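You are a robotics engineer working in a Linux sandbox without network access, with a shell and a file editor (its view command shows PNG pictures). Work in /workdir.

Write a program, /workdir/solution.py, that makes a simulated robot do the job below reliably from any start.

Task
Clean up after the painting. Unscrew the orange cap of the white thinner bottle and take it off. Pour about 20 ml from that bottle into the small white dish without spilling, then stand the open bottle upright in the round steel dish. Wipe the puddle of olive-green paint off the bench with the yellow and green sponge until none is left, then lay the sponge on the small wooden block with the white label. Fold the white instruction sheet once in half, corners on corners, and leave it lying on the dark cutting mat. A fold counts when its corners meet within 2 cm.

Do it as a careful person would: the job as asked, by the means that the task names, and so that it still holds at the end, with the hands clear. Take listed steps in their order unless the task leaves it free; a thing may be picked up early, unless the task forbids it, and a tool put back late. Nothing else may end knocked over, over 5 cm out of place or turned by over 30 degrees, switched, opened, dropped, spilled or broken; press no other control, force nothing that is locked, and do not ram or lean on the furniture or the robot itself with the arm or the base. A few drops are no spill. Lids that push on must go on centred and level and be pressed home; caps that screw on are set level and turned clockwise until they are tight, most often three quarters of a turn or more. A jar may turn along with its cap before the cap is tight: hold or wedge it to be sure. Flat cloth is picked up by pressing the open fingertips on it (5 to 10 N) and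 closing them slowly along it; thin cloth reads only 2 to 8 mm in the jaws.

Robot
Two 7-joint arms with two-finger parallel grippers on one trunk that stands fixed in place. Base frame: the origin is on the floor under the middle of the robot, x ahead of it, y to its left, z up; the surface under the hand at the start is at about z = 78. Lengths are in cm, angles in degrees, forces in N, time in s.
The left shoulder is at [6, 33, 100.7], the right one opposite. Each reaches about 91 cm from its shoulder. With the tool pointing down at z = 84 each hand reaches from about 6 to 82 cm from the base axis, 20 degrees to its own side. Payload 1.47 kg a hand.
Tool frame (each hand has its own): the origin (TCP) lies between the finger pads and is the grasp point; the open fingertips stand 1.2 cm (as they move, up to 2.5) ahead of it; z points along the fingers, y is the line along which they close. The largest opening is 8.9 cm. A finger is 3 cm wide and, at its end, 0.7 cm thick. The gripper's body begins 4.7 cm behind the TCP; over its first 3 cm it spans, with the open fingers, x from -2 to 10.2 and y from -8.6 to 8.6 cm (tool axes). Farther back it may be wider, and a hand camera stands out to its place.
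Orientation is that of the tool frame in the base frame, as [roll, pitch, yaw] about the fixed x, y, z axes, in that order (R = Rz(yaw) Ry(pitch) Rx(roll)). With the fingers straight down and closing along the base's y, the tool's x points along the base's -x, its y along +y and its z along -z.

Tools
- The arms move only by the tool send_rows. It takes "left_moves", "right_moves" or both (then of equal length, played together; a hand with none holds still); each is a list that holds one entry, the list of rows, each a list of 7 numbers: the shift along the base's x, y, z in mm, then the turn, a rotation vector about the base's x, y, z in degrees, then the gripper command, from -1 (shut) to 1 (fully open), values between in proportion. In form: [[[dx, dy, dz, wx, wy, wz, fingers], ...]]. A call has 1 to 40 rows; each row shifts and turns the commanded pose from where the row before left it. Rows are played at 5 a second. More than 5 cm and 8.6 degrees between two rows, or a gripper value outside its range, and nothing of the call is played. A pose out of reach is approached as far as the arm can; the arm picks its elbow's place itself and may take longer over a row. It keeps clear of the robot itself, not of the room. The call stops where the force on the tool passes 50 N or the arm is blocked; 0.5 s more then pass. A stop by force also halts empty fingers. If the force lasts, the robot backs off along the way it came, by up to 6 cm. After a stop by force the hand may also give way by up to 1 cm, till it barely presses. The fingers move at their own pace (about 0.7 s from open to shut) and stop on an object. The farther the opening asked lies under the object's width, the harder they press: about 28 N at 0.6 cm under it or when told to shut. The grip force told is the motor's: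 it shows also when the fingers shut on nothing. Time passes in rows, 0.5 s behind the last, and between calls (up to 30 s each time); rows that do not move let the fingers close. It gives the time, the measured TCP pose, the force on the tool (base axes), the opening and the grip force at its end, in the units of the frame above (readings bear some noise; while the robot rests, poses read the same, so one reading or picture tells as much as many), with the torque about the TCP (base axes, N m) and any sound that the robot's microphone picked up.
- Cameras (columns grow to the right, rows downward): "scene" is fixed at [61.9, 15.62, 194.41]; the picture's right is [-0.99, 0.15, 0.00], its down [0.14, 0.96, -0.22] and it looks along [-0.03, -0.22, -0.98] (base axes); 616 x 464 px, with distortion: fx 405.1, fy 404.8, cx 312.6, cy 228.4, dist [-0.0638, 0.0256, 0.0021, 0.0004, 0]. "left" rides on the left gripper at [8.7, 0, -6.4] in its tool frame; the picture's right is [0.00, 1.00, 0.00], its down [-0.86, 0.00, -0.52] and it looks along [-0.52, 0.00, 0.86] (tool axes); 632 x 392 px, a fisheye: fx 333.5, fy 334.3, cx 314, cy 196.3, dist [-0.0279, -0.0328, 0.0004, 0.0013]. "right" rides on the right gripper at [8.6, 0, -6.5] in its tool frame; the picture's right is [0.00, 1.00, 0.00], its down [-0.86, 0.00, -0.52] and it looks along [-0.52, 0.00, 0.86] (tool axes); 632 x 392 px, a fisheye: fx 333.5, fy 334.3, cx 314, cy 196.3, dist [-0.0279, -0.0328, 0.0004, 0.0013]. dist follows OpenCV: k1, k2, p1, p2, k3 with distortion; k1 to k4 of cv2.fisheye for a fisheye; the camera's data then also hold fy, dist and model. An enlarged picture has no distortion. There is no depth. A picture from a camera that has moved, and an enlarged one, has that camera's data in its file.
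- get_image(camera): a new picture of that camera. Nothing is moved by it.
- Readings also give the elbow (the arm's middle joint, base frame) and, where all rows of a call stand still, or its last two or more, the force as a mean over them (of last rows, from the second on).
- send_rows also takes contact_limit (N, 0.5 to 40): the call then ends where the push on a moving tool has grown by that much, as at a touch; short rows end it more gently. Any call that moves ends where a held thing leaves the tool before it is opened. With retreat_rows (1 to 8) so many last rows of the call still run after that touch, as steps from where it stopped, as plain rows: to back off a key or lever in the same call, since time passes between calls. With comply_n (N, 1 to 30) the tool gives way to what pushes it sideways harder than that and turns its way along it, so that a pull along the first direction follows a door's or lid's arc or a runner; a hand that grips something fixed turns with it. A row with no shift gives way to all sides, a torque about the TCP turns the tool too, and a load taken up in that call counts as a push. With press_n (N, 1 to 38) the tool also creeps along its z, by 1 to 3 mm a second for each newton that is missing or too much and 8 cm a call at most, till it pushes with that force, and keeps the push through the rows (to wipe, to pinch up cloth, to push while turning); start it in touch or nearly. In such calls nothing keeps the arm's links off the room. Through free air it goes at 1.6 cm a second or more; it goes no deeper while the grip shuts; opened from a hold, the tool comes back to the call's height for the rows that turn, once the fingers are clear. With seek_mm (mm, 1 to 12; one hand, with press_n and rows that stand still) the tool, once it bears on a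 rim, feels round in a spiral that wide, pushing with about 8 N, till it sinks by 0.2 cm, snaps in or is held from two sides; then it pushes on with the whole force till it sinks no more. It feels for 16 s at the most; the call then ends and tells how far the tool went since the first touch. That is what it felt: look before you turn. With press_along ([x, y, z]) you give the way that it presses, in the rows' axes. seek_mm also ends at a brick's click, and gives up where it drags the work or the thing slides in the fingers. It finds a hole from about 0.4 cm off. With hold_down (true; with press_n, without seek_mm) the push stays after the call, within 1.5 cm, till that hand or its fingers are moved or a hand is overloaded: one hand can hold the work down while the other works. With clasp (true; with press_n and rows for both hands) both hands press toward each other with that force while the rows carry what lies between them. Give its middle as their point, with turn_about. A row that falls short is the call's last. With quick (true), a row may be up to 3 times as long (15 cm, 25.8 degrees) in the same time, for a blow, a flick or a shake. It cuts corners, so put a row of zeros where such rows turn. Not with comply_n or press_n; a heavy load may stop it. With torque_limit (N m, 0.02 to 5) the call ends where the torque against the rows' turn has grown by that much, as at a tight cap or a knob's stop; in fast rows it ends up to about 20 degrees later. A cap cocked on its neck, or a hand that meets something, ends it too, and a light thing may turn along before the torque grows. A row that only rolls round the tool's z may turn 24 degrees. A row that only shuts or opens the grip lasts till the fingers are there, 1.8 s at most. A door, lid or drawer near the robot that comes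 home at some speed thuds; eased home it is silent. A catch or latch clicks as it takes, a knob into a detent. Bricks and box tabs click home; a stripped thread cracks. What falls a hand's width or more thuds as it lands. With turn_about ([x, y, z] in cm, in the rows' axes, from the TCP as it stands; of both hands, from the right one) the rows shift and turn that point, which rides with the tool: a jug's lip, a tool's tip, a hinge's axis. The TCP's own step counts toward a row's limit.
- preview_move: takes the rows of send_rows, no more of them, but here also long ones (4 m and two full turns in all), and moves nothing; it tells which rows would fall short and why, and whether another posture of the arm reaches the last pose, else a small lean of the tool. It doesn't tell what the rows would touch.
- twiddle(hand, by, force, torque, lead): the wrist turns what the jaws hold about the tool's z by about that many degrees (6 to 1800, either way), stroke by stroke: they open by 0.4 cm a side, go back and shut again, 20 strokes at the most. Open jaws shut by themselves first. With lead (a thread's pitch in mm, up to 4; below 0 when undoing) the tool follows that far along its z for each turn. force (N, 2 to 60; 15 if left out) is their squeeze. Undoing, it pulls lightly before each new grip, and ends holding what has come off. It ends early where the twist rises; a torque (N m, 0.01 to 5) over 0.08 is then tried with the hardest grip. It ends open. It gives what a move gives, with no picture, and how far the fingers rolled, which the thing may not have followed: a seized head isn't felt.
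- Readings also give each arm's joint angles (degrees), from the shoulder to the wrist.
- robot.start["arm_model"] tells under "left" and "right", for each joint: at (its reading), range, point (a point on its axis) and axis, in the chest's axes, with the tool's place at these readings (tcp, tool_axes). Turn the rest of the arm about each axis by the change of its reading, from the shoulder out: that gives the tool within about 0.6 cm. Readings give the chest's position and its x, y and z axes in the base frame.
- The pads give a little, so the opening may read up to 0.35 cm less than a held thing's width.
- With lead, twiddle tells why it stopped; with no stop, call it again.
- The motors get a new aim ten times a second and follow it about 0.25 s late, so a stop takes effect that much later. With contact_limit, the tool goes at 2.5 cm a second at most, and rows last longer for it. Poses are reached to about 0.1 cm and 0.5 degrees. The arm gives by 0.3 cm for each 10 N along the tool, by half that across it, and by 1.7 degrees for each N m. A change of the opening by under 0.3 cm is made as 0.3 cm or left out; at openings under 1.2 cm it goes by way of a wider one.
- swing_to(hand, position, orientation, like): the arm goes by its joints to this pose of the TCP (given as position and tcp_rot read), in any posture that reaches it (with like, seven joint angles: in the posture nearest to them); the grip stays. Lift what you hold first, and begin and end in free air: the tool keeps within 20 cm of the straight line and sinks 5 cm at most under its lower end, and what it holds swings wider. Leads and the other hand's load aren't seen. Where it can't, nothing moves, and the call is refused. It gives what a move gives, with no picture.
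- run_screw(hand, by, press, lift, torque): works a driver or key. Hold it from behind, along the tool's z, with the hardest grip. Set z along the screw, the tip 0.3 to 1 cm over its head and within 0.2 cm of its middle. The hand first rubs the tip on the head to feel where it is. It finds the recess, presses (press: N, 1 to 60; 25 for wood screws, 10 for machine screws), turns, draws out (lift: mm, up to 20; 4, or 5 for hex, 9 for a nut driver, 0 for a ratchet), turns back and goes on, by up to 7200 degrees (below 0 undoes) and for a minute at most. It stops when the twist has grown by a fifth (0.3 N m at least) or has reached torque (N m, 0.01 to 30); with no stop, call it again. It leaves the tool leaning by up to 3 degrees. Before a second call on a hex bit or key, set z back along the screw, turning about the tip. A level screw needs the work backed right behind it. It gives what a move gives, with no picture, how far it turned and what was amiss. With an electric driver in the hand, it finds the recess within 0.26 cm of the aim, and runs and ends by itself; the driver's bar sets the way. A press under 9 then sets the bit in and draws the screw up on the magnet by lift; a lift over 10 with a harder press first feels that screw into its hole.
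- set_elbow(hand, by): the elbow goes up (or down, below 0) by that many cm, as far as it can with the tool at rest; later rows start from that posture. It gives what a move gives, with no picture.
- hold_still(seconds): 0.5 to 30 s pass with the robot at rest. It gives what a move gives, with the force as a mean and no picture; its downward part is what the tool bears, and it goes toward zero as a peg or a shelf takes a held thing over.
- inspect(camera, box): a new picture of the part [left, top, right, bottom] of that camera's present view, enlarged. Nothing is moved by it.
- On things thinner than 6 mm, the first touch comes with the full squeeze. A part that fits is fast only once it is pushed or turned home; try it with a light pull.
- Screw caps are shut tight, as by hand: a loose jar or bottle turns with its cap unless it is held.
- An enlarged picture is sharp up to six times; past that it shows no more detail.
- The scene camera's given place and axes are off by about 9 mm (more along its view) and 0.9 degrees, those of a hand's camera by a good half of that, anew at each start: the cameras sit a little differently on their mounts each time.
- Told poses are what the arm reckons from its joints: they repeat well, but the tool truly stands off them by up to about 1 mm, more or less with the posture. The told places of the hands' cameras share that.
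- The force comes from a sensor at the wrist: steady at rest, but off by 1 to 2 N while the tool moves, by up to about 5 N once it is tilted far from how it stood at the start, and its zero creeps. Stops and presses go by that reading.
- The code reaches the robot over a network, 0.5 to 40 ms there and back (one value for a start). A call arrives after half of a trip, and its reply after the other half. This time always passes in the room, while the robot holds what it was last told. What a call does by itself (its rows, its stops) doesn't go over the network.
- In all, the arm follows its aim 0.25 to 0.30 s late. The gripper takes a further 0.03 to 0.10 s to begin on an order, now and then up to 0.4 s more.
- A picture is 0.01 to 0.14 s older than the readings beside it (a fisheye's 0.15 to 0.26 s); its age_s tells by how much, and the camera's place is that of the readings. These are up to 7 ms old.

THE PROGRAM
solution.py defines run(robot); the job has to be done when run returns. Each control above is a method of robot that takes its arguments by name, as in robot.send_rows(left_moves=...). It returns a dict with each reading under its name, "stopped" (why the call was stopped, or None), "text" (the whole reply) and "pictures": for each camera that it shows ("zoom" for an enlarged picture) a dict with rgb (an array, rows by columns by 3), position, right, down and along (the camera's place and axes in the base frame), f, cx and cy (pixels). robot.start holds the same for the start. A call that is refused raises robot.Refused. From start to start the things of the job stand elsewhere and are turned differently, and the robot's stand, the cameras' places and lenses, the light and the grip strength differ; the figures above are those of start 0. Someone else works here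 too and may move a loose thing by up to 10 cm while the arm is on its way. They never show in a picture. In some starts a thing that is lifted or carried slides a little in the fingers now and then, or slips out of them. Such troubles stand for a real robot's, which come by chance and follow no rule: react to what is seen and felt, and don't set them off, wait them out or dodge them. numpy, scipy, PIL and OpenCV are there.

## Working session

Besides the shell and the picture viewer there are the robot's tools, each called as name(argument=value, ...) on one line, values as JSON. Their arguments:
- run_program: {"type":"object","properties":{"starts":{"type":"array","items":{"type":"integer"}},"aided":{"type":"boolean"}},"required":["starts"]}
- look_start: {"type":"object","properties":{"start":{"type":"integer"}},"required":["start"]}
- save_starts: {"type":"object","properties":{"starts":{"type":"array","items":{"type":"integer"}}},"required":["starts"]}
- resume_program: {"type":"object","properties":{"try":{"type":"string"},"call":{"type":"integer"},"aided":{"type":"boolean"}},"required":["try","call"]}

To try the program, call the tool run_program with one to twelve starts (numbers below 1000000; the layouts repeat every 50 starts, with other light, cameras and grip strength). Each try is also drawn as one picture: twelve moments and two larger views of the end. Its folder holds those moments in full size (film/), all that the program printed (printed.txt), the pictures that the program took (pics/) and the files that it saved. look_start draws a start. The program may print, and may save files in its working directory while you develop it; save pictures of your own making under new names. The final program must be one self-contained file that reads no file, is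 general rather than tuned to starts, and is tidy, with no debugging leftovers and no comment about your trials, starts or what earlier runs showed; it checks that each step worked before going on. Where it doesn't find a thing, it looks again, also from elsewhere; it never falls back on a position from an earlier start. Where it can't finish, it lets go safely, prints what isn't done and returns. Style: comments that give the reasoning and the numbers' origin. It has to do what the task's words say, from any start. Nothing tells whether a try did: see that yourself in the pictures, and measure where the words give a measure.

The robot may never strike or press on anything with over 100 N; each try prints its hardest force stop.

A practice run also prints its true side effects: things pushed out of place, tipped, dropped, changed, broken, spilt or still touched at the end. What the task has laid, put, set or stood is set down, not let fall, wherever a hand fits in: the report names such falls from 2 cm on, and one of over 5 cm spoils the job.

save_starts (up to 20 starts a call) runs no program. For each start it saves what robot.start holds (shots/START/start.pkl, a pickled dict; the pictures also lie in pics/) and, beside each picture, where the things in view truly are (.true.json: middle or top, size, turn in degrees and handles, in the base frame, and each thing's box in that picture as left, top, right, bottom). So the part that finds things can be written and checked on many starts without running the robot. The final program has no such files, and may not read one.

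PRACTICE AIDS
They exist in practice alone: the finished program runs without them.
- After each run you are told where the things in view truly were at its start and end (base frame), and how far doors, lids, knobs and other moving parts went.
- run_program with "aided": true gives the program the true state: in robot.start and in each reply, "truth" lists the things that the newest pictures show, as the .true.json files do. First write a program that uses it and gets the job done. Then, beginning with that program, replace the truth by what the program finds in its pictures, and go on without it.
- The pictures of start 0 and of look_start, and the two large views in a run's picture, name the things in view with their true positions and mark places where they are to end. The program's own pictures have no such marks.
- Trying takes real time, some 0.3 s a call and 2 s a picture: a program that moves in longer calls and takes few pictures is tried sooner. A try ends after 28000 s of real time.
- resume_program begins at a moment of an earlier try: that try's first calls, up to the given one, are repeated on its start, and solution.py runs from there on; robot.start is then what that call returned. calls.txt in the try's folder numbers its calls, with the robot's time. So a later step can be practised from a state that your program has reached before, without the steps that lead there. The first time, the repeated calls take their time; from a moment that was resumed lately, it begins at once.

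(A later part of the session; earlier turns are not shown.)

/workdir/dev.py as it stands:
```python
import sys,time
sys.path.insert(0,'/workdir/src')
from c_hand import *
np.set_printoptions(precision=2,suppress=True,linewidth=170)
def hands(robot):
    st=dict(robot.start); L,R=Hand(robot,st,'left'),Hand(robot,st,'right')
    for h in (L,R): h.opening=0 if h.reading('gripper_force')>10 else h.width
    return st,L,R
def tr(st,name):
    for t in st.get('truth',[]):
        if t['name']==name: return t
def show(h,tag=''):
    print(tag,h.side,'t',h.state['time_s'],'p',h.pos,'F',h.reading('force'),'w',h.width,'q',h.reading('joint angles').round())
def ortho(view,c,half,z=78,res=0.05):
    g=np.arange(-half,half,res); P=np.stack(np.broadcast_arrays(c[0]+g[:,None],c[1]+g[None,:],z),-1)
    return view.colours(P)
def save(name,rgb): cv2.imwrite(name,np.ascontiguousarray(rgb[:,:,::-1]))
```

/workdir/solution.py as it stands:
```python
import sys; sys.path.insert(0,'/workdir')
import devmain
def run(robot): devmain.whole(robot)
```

```bash
cd /workdir; cat src/g_liquid.py src/i_fold.py; cat build.py
```

```text
from f_room import *


# ------------------------------------------------- the bottle's mouth and the dish

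MOUTH, NECK = 0.97, 1.075  # the neck's inner and outer radius


def find_mouth(view, pos, rot):
    """Fits the open mouth, dark inside its white ring. `pos` is where it is expected, and the x
    of `rot` the bottle's axis; it may have slid and tipped in the plane of x and z, as between
    jaws. Returns its middle and axes, or None if it isn't there."""
    light = cv2.GaussianBlur(view.logs[..., 2], (0, 0), 1.0)
    ring = circle(1, 0)[:, [2, 0, 1]]
    flanks = np.array([[-depth, side, 0] for depth in np.arange(0.3, 1.4, 0.15) for side in (-1, 1)])

    def placed(change):
        return pos + rot @ change[:3], rot @ matrix(Y * change[3])

    def steps(middles, axes, gap):
        """The steps in light at the mouth's edge and at the neck's flanks. A shadow inside
        the neck can pass for the edge, but the flanks don't go with it."""
        def brightness(points):
            return view.sample(light, np.atleast_2d(middles)[:, None] + points @ axes.T)
        edge = brightness(ring * (MOUTH + gap)) - brightness(ring * (MOUTH - 2 * gap))
        sides = brightness(flanks * [1, NECK - 1.5 * gap, 1]) - brightness(flanks * [1, NECK + 1.5 * gap, 1])
        return np.array([np.clip(edge, -0.2, 0.3).mean(1), 0.7 * np.clip(np.abs(sides), 0, 0.3).mean(1)])

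    def refine(start):
        return minimize(lambda change: -sum(steps(*placed(change), gap).sum() for gap in (0.02, 0.045)), start,
                        method="Nelder-Mead", options={"xatol": 0.01, "fatol": 1, "initial_simplex": np.vstack(
                            [start, start + np.diag([0.1, 0.05, 0.05, 2])])})

    shifts = np.mgrid[-1.6:1.61:0.16, -0.2:0.21:0.1, -1.2:1.21:0.06].reshape(3, -1).T
    tips = np.arange(-15, 16, 5)
    scores = np.array([steps(pos + shifts @ rot.T, rot @ matrix(Y * tip), 0.05).sum(0) for tip in tips])
    tip, shift = np.unravel_index(np.argmax(scores), scores.shape)
    near, far = refine(np.zeros(4)), refine(np.r_[shifts[shift], tips[tip]])
    found = placed(far.x if -far.fun > -1.05 * near.fun else near.x)  # it mostly stays put, so a slide has to fit better
    print('  mouth', near.x, round(-near.fun, 2), far.x, round(-far.fun, 2), steps(*found, 0.045)[:, 0].round(2))  #DEV
    return found if steps(*found, 0.045)[0, 0] > 0.17 else None


# The dish's inside, measured on enlarged pictures: depth under the rim and radius, in cm.
WALL_DEPTH, WALL_RADIUS = [0.0, 1.66, 1.89], [3.24, 2.75, 2.1]


def volume_at(depth):
    """The ml in the dish when the surface lies that deep under the rim."""
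    depths = np.linspace(min(depth, WALL_DEPTH[-1]), WALL_DEPTH[-1], 60)
    return float(np.mean(np.pi * np.interp(depths, WALL_DEPTH, WALL_RADIUS) ** 2) * (depths[-1] - depths[0]))


def find_rim(view, pose):
    """The middle of the dish's rim. Its size in the picture gives its distance, so that the
    thinner's depth is measured against the rim itself."""
    whiteness = view.tints[1]
    rays, radii = circle(1, 0), np.linspace(3.0, 3.75, 76)
    middle = at(pose, DISH.top)
    points = middle + rays[:, None] * radii[:, None]
    rise = np.diff(cv2.blur(view.sample(whiteness, points), (3, 1)), axis=1)
    inside = view.sample(view.usable, points).min(1) > 0.99
    sharp = inside & (rise.max(1) > 0.035)
    if sharp.sum() < 12:
        return None
    edge = (points[np.arange(len(rays)), rise.argmax(1)] + rays * 0.005)[sharp]
    x, y, radius = least_squares(lambda c: np.hypot(edge[:, 0] - c[0], edge[:, 1] - c[1]) - c[2],
                                 [*middle[:2], DISH.radius], loss="cauchy", f_scale=0.02).x
    return view.position + (np.array([x, y, DISH.top]) - view.position) * DISH.radius / radius


DEPTHS = np.arange(0.12, 2.2, 0.01)  # past the floor's depth they run in across the floor


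def wall_tint(view, rim, away):
    """Green over red down the dish's wall, for a fan of directions that the bottle doesn't hide."""
    radii = np.interp(DEPTHS, [*WALL_DEPTH, 2.2], [*WALL_RADIUS, 1.2])
    rays = np.array([heading(away + turn) for turn in range(-110, 111, 4)])
    points = rim + rays[:, None] * radii[:, None] - Z * np.minimum(DEPTHS, WALL_DEPTH[-1])[:, None]
    return np.ma.array(view.sample(-view.logs[..., 0], points), mask=view.sample(view.usable, points) < 0.99)


def poured(tint, empty):
    """The ml in the dish. The thinner is nearly clear, but tints what lies under it by 0.02 to
    0.15 against the empty dish; its edge is where a quarter of the strongest tint sets in."""
    change = np.ma.median(tint - empty, axis=0).filled(0)
    change = ndimage.median_filter(change - np.median(change[DEPTHS < 0.35]), 7)
    if change.max() < 0.018:
        return 0.0
    dry = np.flatnonzero(change[:np.argmax(change)] < max(change.max() / 4, 0.009))
    return volume_at(DEPTHS[dry[-1]]) if len(dry) else 0.0
from h_job import *


# ------------------------------------------------------------------- the sheet

LENGTH, WIDTH = 29.7, 21.0  # A4


def steps_down(image, axis):
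    """How far the light falls from the 0.3 cm before each cell (0.05 cm) to the 0.3 cm behind it.
    Paper against the mat gives the full 0.5, a printed line much less."""
    return np.clip(ndimage.correlate1d(image, np.r_[np.ones(6), 0, -np.ones(6)] / 6, axis), -0.1, 0.5)


def light_at(view, pose, along, across, turn):
    """The light on a grid round the far end of a sheet at `pose`, the grid turned by `turn`."""
    grid = np.dstack([*np.meshgrid(along, across, indexing="ij"), np.zeros((len(along), len(across)))])
    return view.sample(view.logs[..., 2], SHEET.placed(pose, grid @ matrix(Z * turn).T + [LENGTH / 2, 0, 78.35]))


def find_end(view, pose):
    """How far ahead the paper's far end lies against the dark mat, up to 4 cm either way from
    where a sheet at `pose` has it, and how it is turned. None if it isn't seen."""
    along, turns = np.arange(-4.5, 4.5, 0.05), np.arange(-9, 9.1, 0.33)
    fronts = np.array([steps_down(light_at(view, pose, along, np.arange(-9, 9, 0.1), turn), 0).mean(1) for turn in turns])
    fronts = ndimage.gaussian_filter(fronts, 2.5)  # the clipped steps have flat tops
    best, row = np.unravel_index(np.argmax(fronts), fronts.shape)
    print('  end', fronts.max().round(2), along[row].round(2), turns[best].round(2))  #DEV
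    return (along[row], turns[best]) if fronts.max() > 0.15 else None


def ending_at(pose, end, aside=0.0):
    """The pose of a sheet whose far end was found like that."""
    turn = pose[2] + end[1]
    return at(pose + LENGTH / 2 * heading(pose[2]) + matrix(Z * turn) @ [end[0] - LENGTH / 2, aside, 0], turn)


def printed(view, pose, end):
    """Whether that end shows the printed side, which has a frame line 0.7 cm inside its edge.
    The line dims the light by 0.15 or more; the blank back varies by under 0.01."""
    band = cv2.blur(light_at(view, pose, end[0] - np.arange(0.4, 1.4, 0.03), np.arange(-8, 8, 0.1), end[1]), (9, 1))
    print('  printed', np.median(np.median(band, 0) - band.min(0)))  #DEV
    return np.median(np.median(band, 0) - band.min(0)) > 0.05


def refine_sheet(view, pose):
    """The sheet's pose from its far end and the sides there, as far as they are seen."""
    end = find_end(view, pose)
    if end is None:
        return pose
    across = np.arange(-14, 14, 0.05)
    strip = light_at(view, pose, end[0] - np.arange(0.3, 4, 0.1), across, end[1])
    lefts = ndimage.gaussian_filter1d(steps_down(strip, 1).mean(0), 2.5)
    rights = ndimage.gaussian_filter1d(steps_down(strip[:, ::-1], 1).mean(0)[::-1], 2.5)
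    sides = (lefts[:, None] + rights) / 2 * (np.abs(across[:, None] - across - WIDTH - 0.2) < 0.8)
    left, right = np.unravel_index(np.argmax(sides), sides.shape)
    print('  sides', sides.max().round(2), across[left].round(2), across[right].round(2))  #DEV
    return ending_at(pose, end, (across[left] + across[right]) / 2 if sides.max() > 0.25 else 0)


class Fold:
    """Folds the near half of the sheet over onto the far half. A full pinch would crumple it, so
    the left hand only arches it, and the right one goes in under the arch and turns the half over.
    Places on the sheet are: along it from the near edge, left of its middle, up from the bench."""

    def __init__(self, job):
        self.job, self.left, self.right, self.room = job, job.left, job.right, job.room
        self.pose = None

    def offset(self, along, left, up=0.0):
        return matrix(Z * self.pose[2]) @ [along, left, up]

    def place(self, along, left, up=0.0):
        return at(self.pose, BENCH) + self.offset(along - LENGTH / 2, left, up)

    def leaning(self, toward, lean, camera):
        """The tool leant toward an azimuth of the sheet, its camera that far round from there."""
        return pointing(self.pose[2] + toward + camera, lean, self.pose[2] + toward)

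    def tips(self, place, rot, width=0.0):
        """The pose that has the middle of the fingertips at that place."""
        return self.place(*place) - rot[:, 2] * tip_ahead(width), rot

    def note(self, tag, *hands):  #DEV
        truth = [t for t in self.left.state.get('truth', []) if t['name'] == 'instruction sheet']  #DEV
        if 'truth' not in self.left.state: return  #DEV
        views = {hand.side: hand.look() for hand in hands}  #DEV
        truth = [t for t in self.left.state.get('truth', []) if t['name'] == 'instruction sheet']  #DEV
        corners = np.array(truth[0]['own_corners']) if truth else None  #DEV
        self.job.log.append((tag, {side: (v.picture, getattr(self, side).mount, v.tone) for side, v in views.items()}, corners,  #DEV
                             self.pose.copy(), {h.side: (h.pos, h.rot, h.width, h.reading('elbow')) for h in (self.left, self.right)}))  #DEV
        if truth:  #DEV
            local = (corners - self.place(0, 0)) @ matrix(Z * self.pose[2])  #DEV
            print(' ', tag, local.round(1).tolist(), np.linalg.norm(corners[:2] - corners[:1:-1], axis=1))  #DEV

    def find(self):
        """Ends with the left hand close over the sheet, which it has just seen there."""
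        left = self.left
        left.opening = OPEN
        for _ in range(4):
            pose = self.job.place_of(SHEET)
            self.pose = np.r_[pose[:2], wrap(pose[2], 180)]
            rot = self.leaning(0, 33, 0)  # the camera then looks straight down
            left.travel(*self.tips((11, 0, 22), rot, OPEN))
            left.move(*self.tips((11, 0, 14), rot, OPEN))
            seen = self.job.spot(left, SHEET)
            if apart(seen, pose) < 1.5 and abs(wrap(seen[2] - pose[2], 180)) < 5:
                self.pose = np.r_[seen[:2], wrap(seen[2], 180)]
                return
        raise Trouble("the sheet doesn't stay in one place")

    def entry(self, toward, lean, side=0.0):
        """The poses of the shut right hand on its way under the near edge. Its fingers lie one on
        the other at first, 3 cm wide and 1.4 cm thick, and then roll to lie side by side. They go
        in by only 1.5 cm and then rise as the edge does: pushed in further, they would dent it."""
        blade, fork = self.leaning(toward, lean, 90), self.leaning(0, 40, 0)
        lead = 1.5 * np.sin(np.radians(toward))  # coming in aslant, one corner is ahead
        poses = [self.tips((along - abs(lead), side + lead, up), blade)
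                 for along, up in ((-1.3, 0.7), (0.8, 0.7), (1.8, 1.3), (2.4, 2.8))]
        roll = turn_of(fork @ blade.T)
        for part in 0.25, 0.5, 0.75, 1:
            place = (2.4 + 0.3 * part - abs(lead) * (1 - part), (side + lead) * (1 - part), 2.8 + 0.9 * part)
            poses.append(self.tips(place, matrix(roll * part) @ blade))
        return poses + [self.tips((4.4, 0, 4.6), fork)]

    def plan(self, asides):
        """How far to draw the sheet back and aside, and how the right hand comes in, so that it
        stays clear of what stands in front. Best is straight on and as flat as the knuckles let it."""
        def merit(choice):
            back, aside, toward, lean = choice
            poses = [(pos - self.offset(back, aside), rot) for pos, rot in self.entry(toward, lean)]
            room = min(self.room.clearance(np.vstack([hand_points(*pose, 0) for pose in poses]), [SHEET]),
                       self.room.clearance(np.vstack([arm_points(self.right.shoulder, *pose) for pose in poses])) - 7)
            return 2 * min(room, 1.3) - abs(toward) / 40 - (46 - lean) / 12 - abs(back - (self.pose[0] > 68)) / 4 - aside / 8

        return max(product((-1, 0, 1), asides, range(-40, 41, 10), (46, 42, 38)), key=merit)

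    def arch(self, back, aside, opening):
        """The left fingertips press on the sheet, draw it clear of the model parts beside and behind
        it, and close by 1.6 cm. That far from the edge the arch is wide there, and springs back flat."""
        left = self.left
        rot = self.leaning(0, 10, 0)
        left.path([self.tips((11, 0, up), rot, OPEN) for up in (8, 1.5)])
        unloaded = left.reading("moment")
        if not left.touch(3):
            raise Trouble("the left hand doesn't meet the sheet")
        drag = self.offset(-back, -aside)
        left.shift(drag, step=0.5, press_n=3)
        self.pose = self.pose + drag
        self.room.poses[SHEET] = self.pose.copy()
        for _ in range(6):
            # Both fingertips have to bear: the torque tells how far off the middle the force acts.
            left.grip(OPEN, rows=3, press_n=8)
            axis = left.rot[:, 0]
            off = -100 * (left.reading("moment") - unloaded) @ axis / max(left.reading("force")[2], 1)
            if abs(off) < 1.5:
                break
            left.send([np.r_[0, 0, 0, axis * -0.8 * np.clip(off / 4.8, -1, 1)]], press_n=8)
        left.grip(opening, rows=5, press_n=8)

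    def mouth(self, view):
        """Where the near edge stands highest over a finger's width, and how high."""
        sides, ups = np.arange(-4, 4.1, 0.25), np.arange(0.2, 3, 0.05)
        seen = view.sample(white(*view.tints), np.array([[self.place(0.4, side, up) for side in sides] for up in ups]))
        edge = ndimage.minimum_filter1d(seen, 7, 0, origin=-3) > 0.5  # glints on the bench are smaller
        heights = ndimage.median_filter(np.where(edge.any(0), ups[edge.argmax(0)], ups[-1]), 3)
        room = np.minimum(ndimage.minimum_filter1d(heights, 13), 2.2) - 0.05 * np.abs(sides)
        best = 6 + np.argmax(room[6:-6])
        print('  mouth', heights[::4], sides[best], room[best])  #DEV
        return sides[best], room[best]

    def go_under(self, toward, lean):
        """The shut right fingers go in under the arch, and the left hand lets it down on them.
        Returns the rest of their way in."""
        left, right = self.left, self.right
        front, blade = self.entry(toward, lean)[0]
        right.opening = 0
        right.travel(front + self.offset(-4, 0, 17), blade)
        right.path([(front + self.offset(-1, 0, 6), blade), (front, blade)], step=2)
        side, height = self.mouth(right.look())
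        self.note('arch', right)  #DEV
        if height < 1.5:  # their upper edge is 1.2 cm above the bench
            raise Trouble("the sheet doesn't arch")
        poses = self.entry(toward, lean, side)
        right.path(poses[:3], step=0.5)
        left.grip(OPEN, rows=3, press_n=5)
        return poses[3:]

    def press(self, place, rot, opening):
        """The left hand lets go of the sheet, if it holds it, and holds it down at another place."""
        left = self.left
        left.opening = opening
        left.travel(*self.tips(np.add(place, (0, 6, 8)), rot, opening))
        left.call("set_elbow", hand="left", by=20)  # or the forearm would come down on the standing bottle
        left.move(*self.tips(np.add(place, (0, 0, 2.8)), rot, opening), step=1.5)
        if not left.touch(3.2, limit=4):
            raise Trouble("the left hand doesn't meet the sheet")
        left.shift(-0.4 * Z)  # the arm gives: this brings the force to about 6 N
        print('  press', left.reading('force'), left.reading('elbow'))  #DEV

    def let_go(self, along, left, up):
        self.left.path([(self.left.pos + 2 * Z, self.left.rot), (self.left.pos + self.offset(along, left, up), self.left.rot)], step=2)

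    def lift(self, way_in):
        """With the far half held, the right hand goes on in, spreads its fingers, and turns the
        near half over on them."""
        left, right = self.left, self.right
        self.let_go(4, 2, 8)
        left.move(*self.tips((23, 6, 12), self.leaning(-20, 33, 0), OPEN))
        self.pose = refine_sheet(left.look(), self.pose)
        self.press((26.5, 7.3, 0), self.leaning(-68, 57, 0), 4.5)  # flat and from the side, out of the flap's way
        right.path(way_in[:-1], step=0.7)
        right.path(way_in[-1:], step=0.7)
        view = right.look()
        fingers = right.pos + np.array([[[1.5, side, ahead] for side in (-0.4, -0.2, 0, 0.2, 0.4)] for ahead in (1.2, 1.6, 2.0)]) @ right.rot.T
        covered = view.sample(view.tints[2], fingers).max()
        print('  covered', covered, view.sample(view.tints[2], fingers).mean())  #DEV
        self.note('dived', right)  #DEV
        if covered < -0.7:  # the black fingers themselves are seen
            raise Trouble("the sheet doesn't lie on the right hand")
        fork = self.leaning(0, 40, 0)
        right.opening = OPEN
        right.move(*self.tips((4.9, 0, 4.8), fork, OPEN))
        right.grip(OPEN)
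        # An arc round the middle of the sheet, a little too tight, so that the paper creeps up the fingers.
        right.path([self.tips(place, fork, OPEN) for place in ((6.5, 0, 5.3), (8.7, 0, 6.1), (11.3, 0, 7.3), (13.5, 0, 7.9))], step=1)
        self.note('top', right)  #DEV
        # Back from the parts behind the sheet; beyond x = 67 the hands would also be at full stretch.
        drag = self.offset(-max(self.pose[0] - 67, 1.5), 0)
        shift_both(left, right, drag)
        self.let_go(0, 12, 7)
        self.pose = self.room.poses[SHEET] = refine_sheet(left.look(), self.pose + drag)

    def align(self):
        """Lays the flap's edge on the far edge. White on white can't be measured, so the flap is
        first drawn too far, till its edge shows against the dark mat."""
        right = self.right
        # At this height the fingers' lower edges are 0.6 cm over the mat. The flap springs against
        # them and goes along; any higher it would slip, any lower the whole sheet would go.
        fork, low = self.leaning(0, 40, 0), 1.85
        right.path([self.tips(place, fork, OPEN) for place in ((16.5, 0, 7.7), (18.7, 0, 6.3), (20, 0, 4.5), (20.5, 0, low))], step=1)
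        self.note('down', right)  #DEV
        along = 22.0  # the flap reaches 2 to 7 cm past the fingertips
        for _ in range(9):
            right.move(*self.tips((along, 0, low), fork, OPEN), step=1)
            view = right.look()
            end = find_end(view, self.pose)
            self.note('laid', right)  #DEV
            if end is None:
                raise Trouble("the sheet's far end is out of sight")
            ahead, turn = end
            if printed(view, self.pose, end):
                # Still the lower half's end. If that has gone ahead, the whole sheet slides: ease off.
                self.pose = self.room.poses[SHEET] = ending_at(self.pose, end)
                along, low = along - ahead, low + 0.2 * (ahead > 0.7)
            elif ahead - abs(np.radians(turn)) * WIDTH / 2 > 0.5:
                break
            along += 1.25
        else:
            raise Trouble("the flap doesn't come over")
        # A flap that lies askew has swung about the fold. Creasing lets out another 0.5 cm of it.
        right.move(*self.tips((along - ahead - 0.5, -0.17 * turn, low), matrix(-Z * turn) @ fork, OPEN), step=0.5)
        self.note('final', right)  #DEV
        if not right.touch(3):
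            raise Trouble("the right hand doesn't meet the flap")

    def crease(self):
        """The left hand pins the flap, and the right one presses the fold flat, spot by spot: a
        stroke along it would drag the paper."""
        right = self.right
        self.press((27.3, 7.5, 0), self.leaning(-60, 40, 90), 0.0)
        right.shift(self.offset(-2, -2, 5), step=1.5)
        thumb = self.leaning(0, 25, 90)
        right.opening = 0
        right.move(*self.tips((17.5, -2, 8), thumb))
        # First 2 cm from the fold, which gathers the loop there, then on the fold itself.
        for along, side in [(17.2, side) for side in (0, 6, -6)] + [(15.8, side) for side in (-9, -6, -3, 0, 3, 6)]:
            high = 5 if along > 17 else 3
            right.path([self.tips((along + 0.7, side, high), thumb), self.tips((along, side, 0.9), thumb)], step=1.5)
            # The arm gives, which makes about 6 N of this. Each press ends in free air, where the
            # tool stands as commanded; else the next one would be reckoned from too high up.
            right.shift(-Z, step=0.5)
            print('  dab', along, side, right.reading('force'))  #DEV
            right.shift(2.8 * Z, step=1.5)
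        self.let_go(0, 8, 10)
        right.shift(self.offset(0, -10, 12))

    def mismatch(self):
        """How far apart the corners are, from the folded sheet's outline: a flap that is short,
        long or askew leaves it longer by half as much. None if no folded sheet is seen."""
        left = self.left
        left.opening = OPEN
        left.travel(*vantage(self.place(22, 0), 34, self.leaning(-10, 31, 0)))
        view = left.look()
        self.note('end', left)  #DEV
        far, near = find_end(view, self.pose), find_end(view, at(self.place(LENGTH, 0), self.pose[2] + 180))
        if far is None or near is None:
            return None
        return 2 * abs(far[0] + near[0] + 0.1) + np.radians(abs(far[1] - near[1])) * WIDTH

    def back_out(self):
        """Both hands leave the sheet, which lies down flat again as long as it has no crease."""
        left, right = self.left, self.right
        if right.pos[2] < CLEAR:
            along = (right.pos - self.place(0, 0)) @ heading(self.pose[2])
            right.shift(self.offset(-5, 0, 4) if along < 8 else self.offset(0, 0, 10), step=1.5)
        left.shift(2 * Z)
        left.rise(CLEAR)
        right.park()

    def run(self):
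        for attempt in range(4):
            self.find()
            back, aside, toward, lean = self.plan([0] if attempt else [2.5, 4])
            print('  plan', back, aside, toward, lean)  #DEV
            try:
                self.arch(back, aside, 7.3 - 0.2 * attempt)
                self.lift(self.go_under(toward, lean))
                self.align()
                break
            except Trouble:
                print('  RETRY', sys.exc_info()[1])  #DEV
                self.back_out()
        else:
            raise Trouble("the near half doesn't come over")
        for _ in range(2):
            self.crease()
            self.right.park()
            gap = self.mismatch()
            print('  mismatch', gap)  #DEV
            if gap is not None and gap < 2:
                return self.left.park()
        raise Trouble("the folded sheet's corners don't meet")
import glob,re,sys
HEAD=open('/workdir/src/head.txt').read()
out=HEAD
for f in sorted(glob.glob('/workdir/src/[a-z]_*.py')):
    lines=[l for l in open(f).read().splitlines() if not re.match(r'from [a-z]_\w+ import \*',l) and '#DEV' not in l]
    out+='\n'.join(lines).strip('\n')+'\n\n\n'
out=re.sub(r'\n{4,}','\n\n\n',out); out=re.sub(r'\n\n\n(    )',r'\n\n\1',out)
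open(sys.argv[1] if len(sys.argv)>1 else '/workdir/solution.py','w').write(out.rstrip('\n')+'\n')
```

```bash
cd /workdir; ls runs/045_start8013 runs/045_start8013/film; cat inject.py; cat runs/045_start8013/printed.txt; grep -H -E "mismatch|RETRY|SHORT|UNFLIP|SLIP|DIP|RIM|NOT" runs/045_start8*/log.txt | cut -c1-170
```

```text
runs/045_start8013:
calls.txt
film
film.png
log.pkl
log.txt
pics
printed.txt
solution.py
trace.pkl

runs/045_start8013/film:
00_0s.png
01_36s.png
02_64s.png
03_84s.png
04_138s.png
05_174s.png
06_219s.png
07_271s.png
08_350s.png
09_413s.png
10_513s.png
11_605s.png
"""Development only: stages troubles, chosen by the thousands of the start number."""
import sys,os,re
from dev import *
from i_fold import *
def stack(): 
    f=sys._getframe(); out=[]
    while f: out.append(f.f_code.co_name); f=f.f_back
    return out
def install(start):
    Fold.note=lambda *a: None
    kind=start//1000; rng=np.random.default_rng(start); done={}
    def once(key,n=1):
        done[key]=done.get(key,0)+1; return done[key]==n
    def falsify(job,shape,lo=6,hi=10,turn=30):
        if shape in job.room.poses and once(shape.name):
            job.room.poses[shape]=job.room.poses[shape]+at(heading(rng.uniform(0,360))*rng.uniform(lo,hi),rng.uniform(-turn,turn)*bool(shape.period))
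            print('  INJECT moved',shape.name,job.room.poses[shape])
    def before(cls,name,fn):
        old=getattr(cls,name)
        def new(self,*a,**k): fn(self,*a); return old(self,*a,**k)
        new.__name__=name; setattr(cls,name,new)
    if kind==2:
        before(Job,'take',lambda j,hand,shape,*a: falsify(j,shape))
        before(Job,'pour',lambda j: falsify(j,DISH))
        before(Job,'stand_bottle',lambda j: falsify(j,STEEL))
        before(Job,'lay_sponge',lambda j: falsify(j,BLOCK))
        before(Fold,'find',lambda f: falsify(f.job,SHEET,4,8,10))
    drops={3:[('left',['travel','lift_standing'],1,0.15)],
           4:[('right',['travel','bring_bottle'],1,0.5),('left',['travel','free_left_hand'],1,0.8),('right',['travel','wipe'],4,0.5),('right',['travel','lay_sponge'],1,0.7)],
           5:[('left',['travel','take_sponge'],1,0.5),('right',['move','lay_sponge'],2,0.9),('left',['shift','lift_cap'],1,[0.3,0.9][start%2])]}.get(kind,[])
    if drops:
        old=Hand.send
        def send(self,rows,**options):
            for i,(side,names,n,part) in enumerate(drops):
                st=stack()
                if self.side==side and (self.carrying and not options or names[-1]=='lift_cap') and all(x in st for x in names) and once(i,n):
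                    k=max(int(len(rows)*part),1); keep=self.opening
                    m=self.moves(rows[:k])[f'{side}_moves'][0][:30]
                    self.opening=OPEN if self.width>3.5 else 4.5; tail=(list(rows[k:k+2])+[np.zeros(6)]*3)[:3]
                    m+=self.moves(tail)[f'{side}_moves'][0]; self.opening=keep
                    self.state.update(self.robot.send_rows(**{f'{side}_moves':[m]}))
                    print('  INJECT drop',side,names,self.pos)
                    return old(self,[np.zeros(6)]) or ('left' if names[-1]=='lift_cap' else None)
            return old(self,rows,**options)
        Hand.send=send
    if kind==6:  # as after sliding by some mm
        old_take=Job.take
        def take(self,hand,shape,z,*a): return old_take(self,hand,shape,z+0.7,*a)
        Job.take=take
    if kind==7:
        def stuck(self): raise Trouble('injected: the cap is stuck')
        Job.lift_cap=stuck
The job is done. real 2316
runs/045_start8002/log.txt:  mismatch 0.09999999999993642
runs/045_start8004/log.txt:  mismatch 0.09999999999993642
runs/045_start8006/log.txt:  mismatch 6.322720125240266e-14
runs/045_start8013/log.txt:  mismatch 0.4628539514895576
runs/045_start8018/log.txt:  mismatch 0.22095131716326993
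runs/045_start8022/log.txt:  NOT found white dish [(array([ 29.76, -27.75,   0.  ]), np.float64(0.10042976588010788))] (array([ 32.43, -22.79,   0.  ]), 1.5)
runs/045_start8022/log.txt:  mismatch 6.322720125240266e-14
runs/045_start8024/log.txt:  mismatch 0.09999999999993642
runs/045_start8025/log.txt:  mismatch 0.19999999999993606
runs/045_start8029/log.txt:  mismatch 0.22095131716314348
runs/045_start8034/log.txt:  mismatch 0.22095131716326993
```

```bash
cd /workdir; python build.py tmp/sol_check.py; wc tmp/sol_check.py; awk 'length>120{print FILENAME":"FNR": "length}' src/*.py | while read l; do f=${l%%:*}; n=$(echo $l | cut -d: -f2); t=$(sed -n ${n}p $f); case "$t" in *"#DEV"*) ;; *) echo "$l $t";; esac; done; python -m pyflakes tmp/sol_check.py 2>&1 | head; python - <<'EOF'
import ast,re,collections
s=open('/workdir/tmp/sol_check.py').read(); t=ast.parse(s)
names=collections.Counter()
for n in ast.walk(t):
    if isinstance(n,ast.Name) and isinstance(n.ctx,ast.Load): names[n.id]+=1
    if isinstance(n,ast.Attribute) and isinstance(n.ctx,ast.Load): names[n.attr]+=1
for n in ast.walk(t):
    if isinstance(n,(ast.FunctionDef,ast.ClassDef)) and not names[n.name]: print('unused def',n.name)
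    if isinstance(n,ast.Name) and isinstance(n.ctx,ast.Store) and not names[n.id]: print('unused var',n.id,n.lineno)
    if isinstance(n,ast.Attribute) and isinstance(n.ctx,ast.Store) and not names[n.attr]: print('unused attr',n.attr,n.lineno)
for f in ast.walk(t):
    if isinstance(f,ast.FunctionDef):
        loads={n.id for n in ast.walk(f) if isinstance(n,ast.Name) and isinstance(n.ctx,ast.Load)}
        for n in ast.walk(f):
            if isinstance(n,ast.Name) and isinstance(n.ctx,ast.Store) and n.id not in loads and n.id!='_': print('local unused',f.name,n.id)
        for a in f.args.args:
            if a.arg not in loads and a.arg not in('self','redness','warmth','light'): print('arg unused',f.name,a.arg)
EOF
```

```text
 1796 11378 90835 tmp/sol_check.py
src/f_room.py:20: 121             ((side, tip), (side + 0.8, tip), (side + 1.5, -2.0), (3.9 + 0.38 * width, -3.5), (6.3 + 0.26 * width, -5.0))]
src/g_liquid.py:39: 121     found = placed(far.x if -far.fun > -1.05 * near.fun else near.x)  # it mostly stays put, so a slide has to fit better
src/h_job.py:531: 136         bench &= (plan.points - at(self.room.poses[SHEET], 0)) @ heading(wrap(self.room.poses[SHEET][2], 180)) < -14  # short of the mat
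src/h_job.py:587: 123         wanted = [spot + heading(angle) * radius * min(angle / 270, 1, (720 - angle) / 90) for angle in range(45, 721, 45)]
src/i_fold.py:25: 122     fronts = np.array([steps_down(light_at(view, pose, along, np.arange(-9, 9, 0.1), turn), 0).mean(1) for turn in turns])
src/i_fold.py:134: 125             return 2 * min(room, 1.3) - abs(toward) / 40 - (46 - lean) / 12 - abs(back - (self.pose[0] > 68)) / 4 - aside / 8
src/i_fold.py:202: 135         self.left.path([(self.left.pos + 2 * Z, self.left.rot), (self.left.pos + self.offset(along, left, up), self.left.rot)], step=2)
src/i_fold.py:215: 143         fingers = right.pos + np.array([[[1.5, side, ahead] for side in (-0.4, -0.2, 0, 0.2, 0.4)] for ahead in (1.2, 1.6, 2.0)]) @ right.rot.T
src/i_fold.py:226: 134         right.path([self.tips(place, fork, OPEN) for place in ((6.5, 0, 5.3), (8.7, 0, 6.1), (11.3, 0, 7.3), (13.5, 0, 7.9))], step=1)
src/i_fold.py:241: 134         right.path([self.tips(place, fork, OPEN) for place in ((16.5, 0, 7.7), (18.7, 0, 6.3), (20, 0, 4.5), (20.5, 0, low))], step=1)
src/j_run.py:25: 122     if attempt("opening the bottle, and so pouring and standing it in the steel dish", job.despite_slips, job.uncap, CAP):
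python3.13: No module named pyflakes
unused def __init__
unused def __init__
unused def __init__
unused def __init__
unused def __init__
unused def __init__
unused def __init__
unused var _ 300
unused var _ 420
unused var _ 979
unused var _ 1046
unused var _ 1111
unused var _ 1156
unused var _ 1233
unused var _ 1282
unused var _ 1304
unused var _ 1324
unused var _ 1352
unused var _ 1440
unused var _ 1544
unused var _ 1595
unused var _ 1681
unused var _ 1757
unused var _ 158
unused var _ 731
unused var _ 1254
unused var _ 1370
unused var _ 581
unused var _ 582
```

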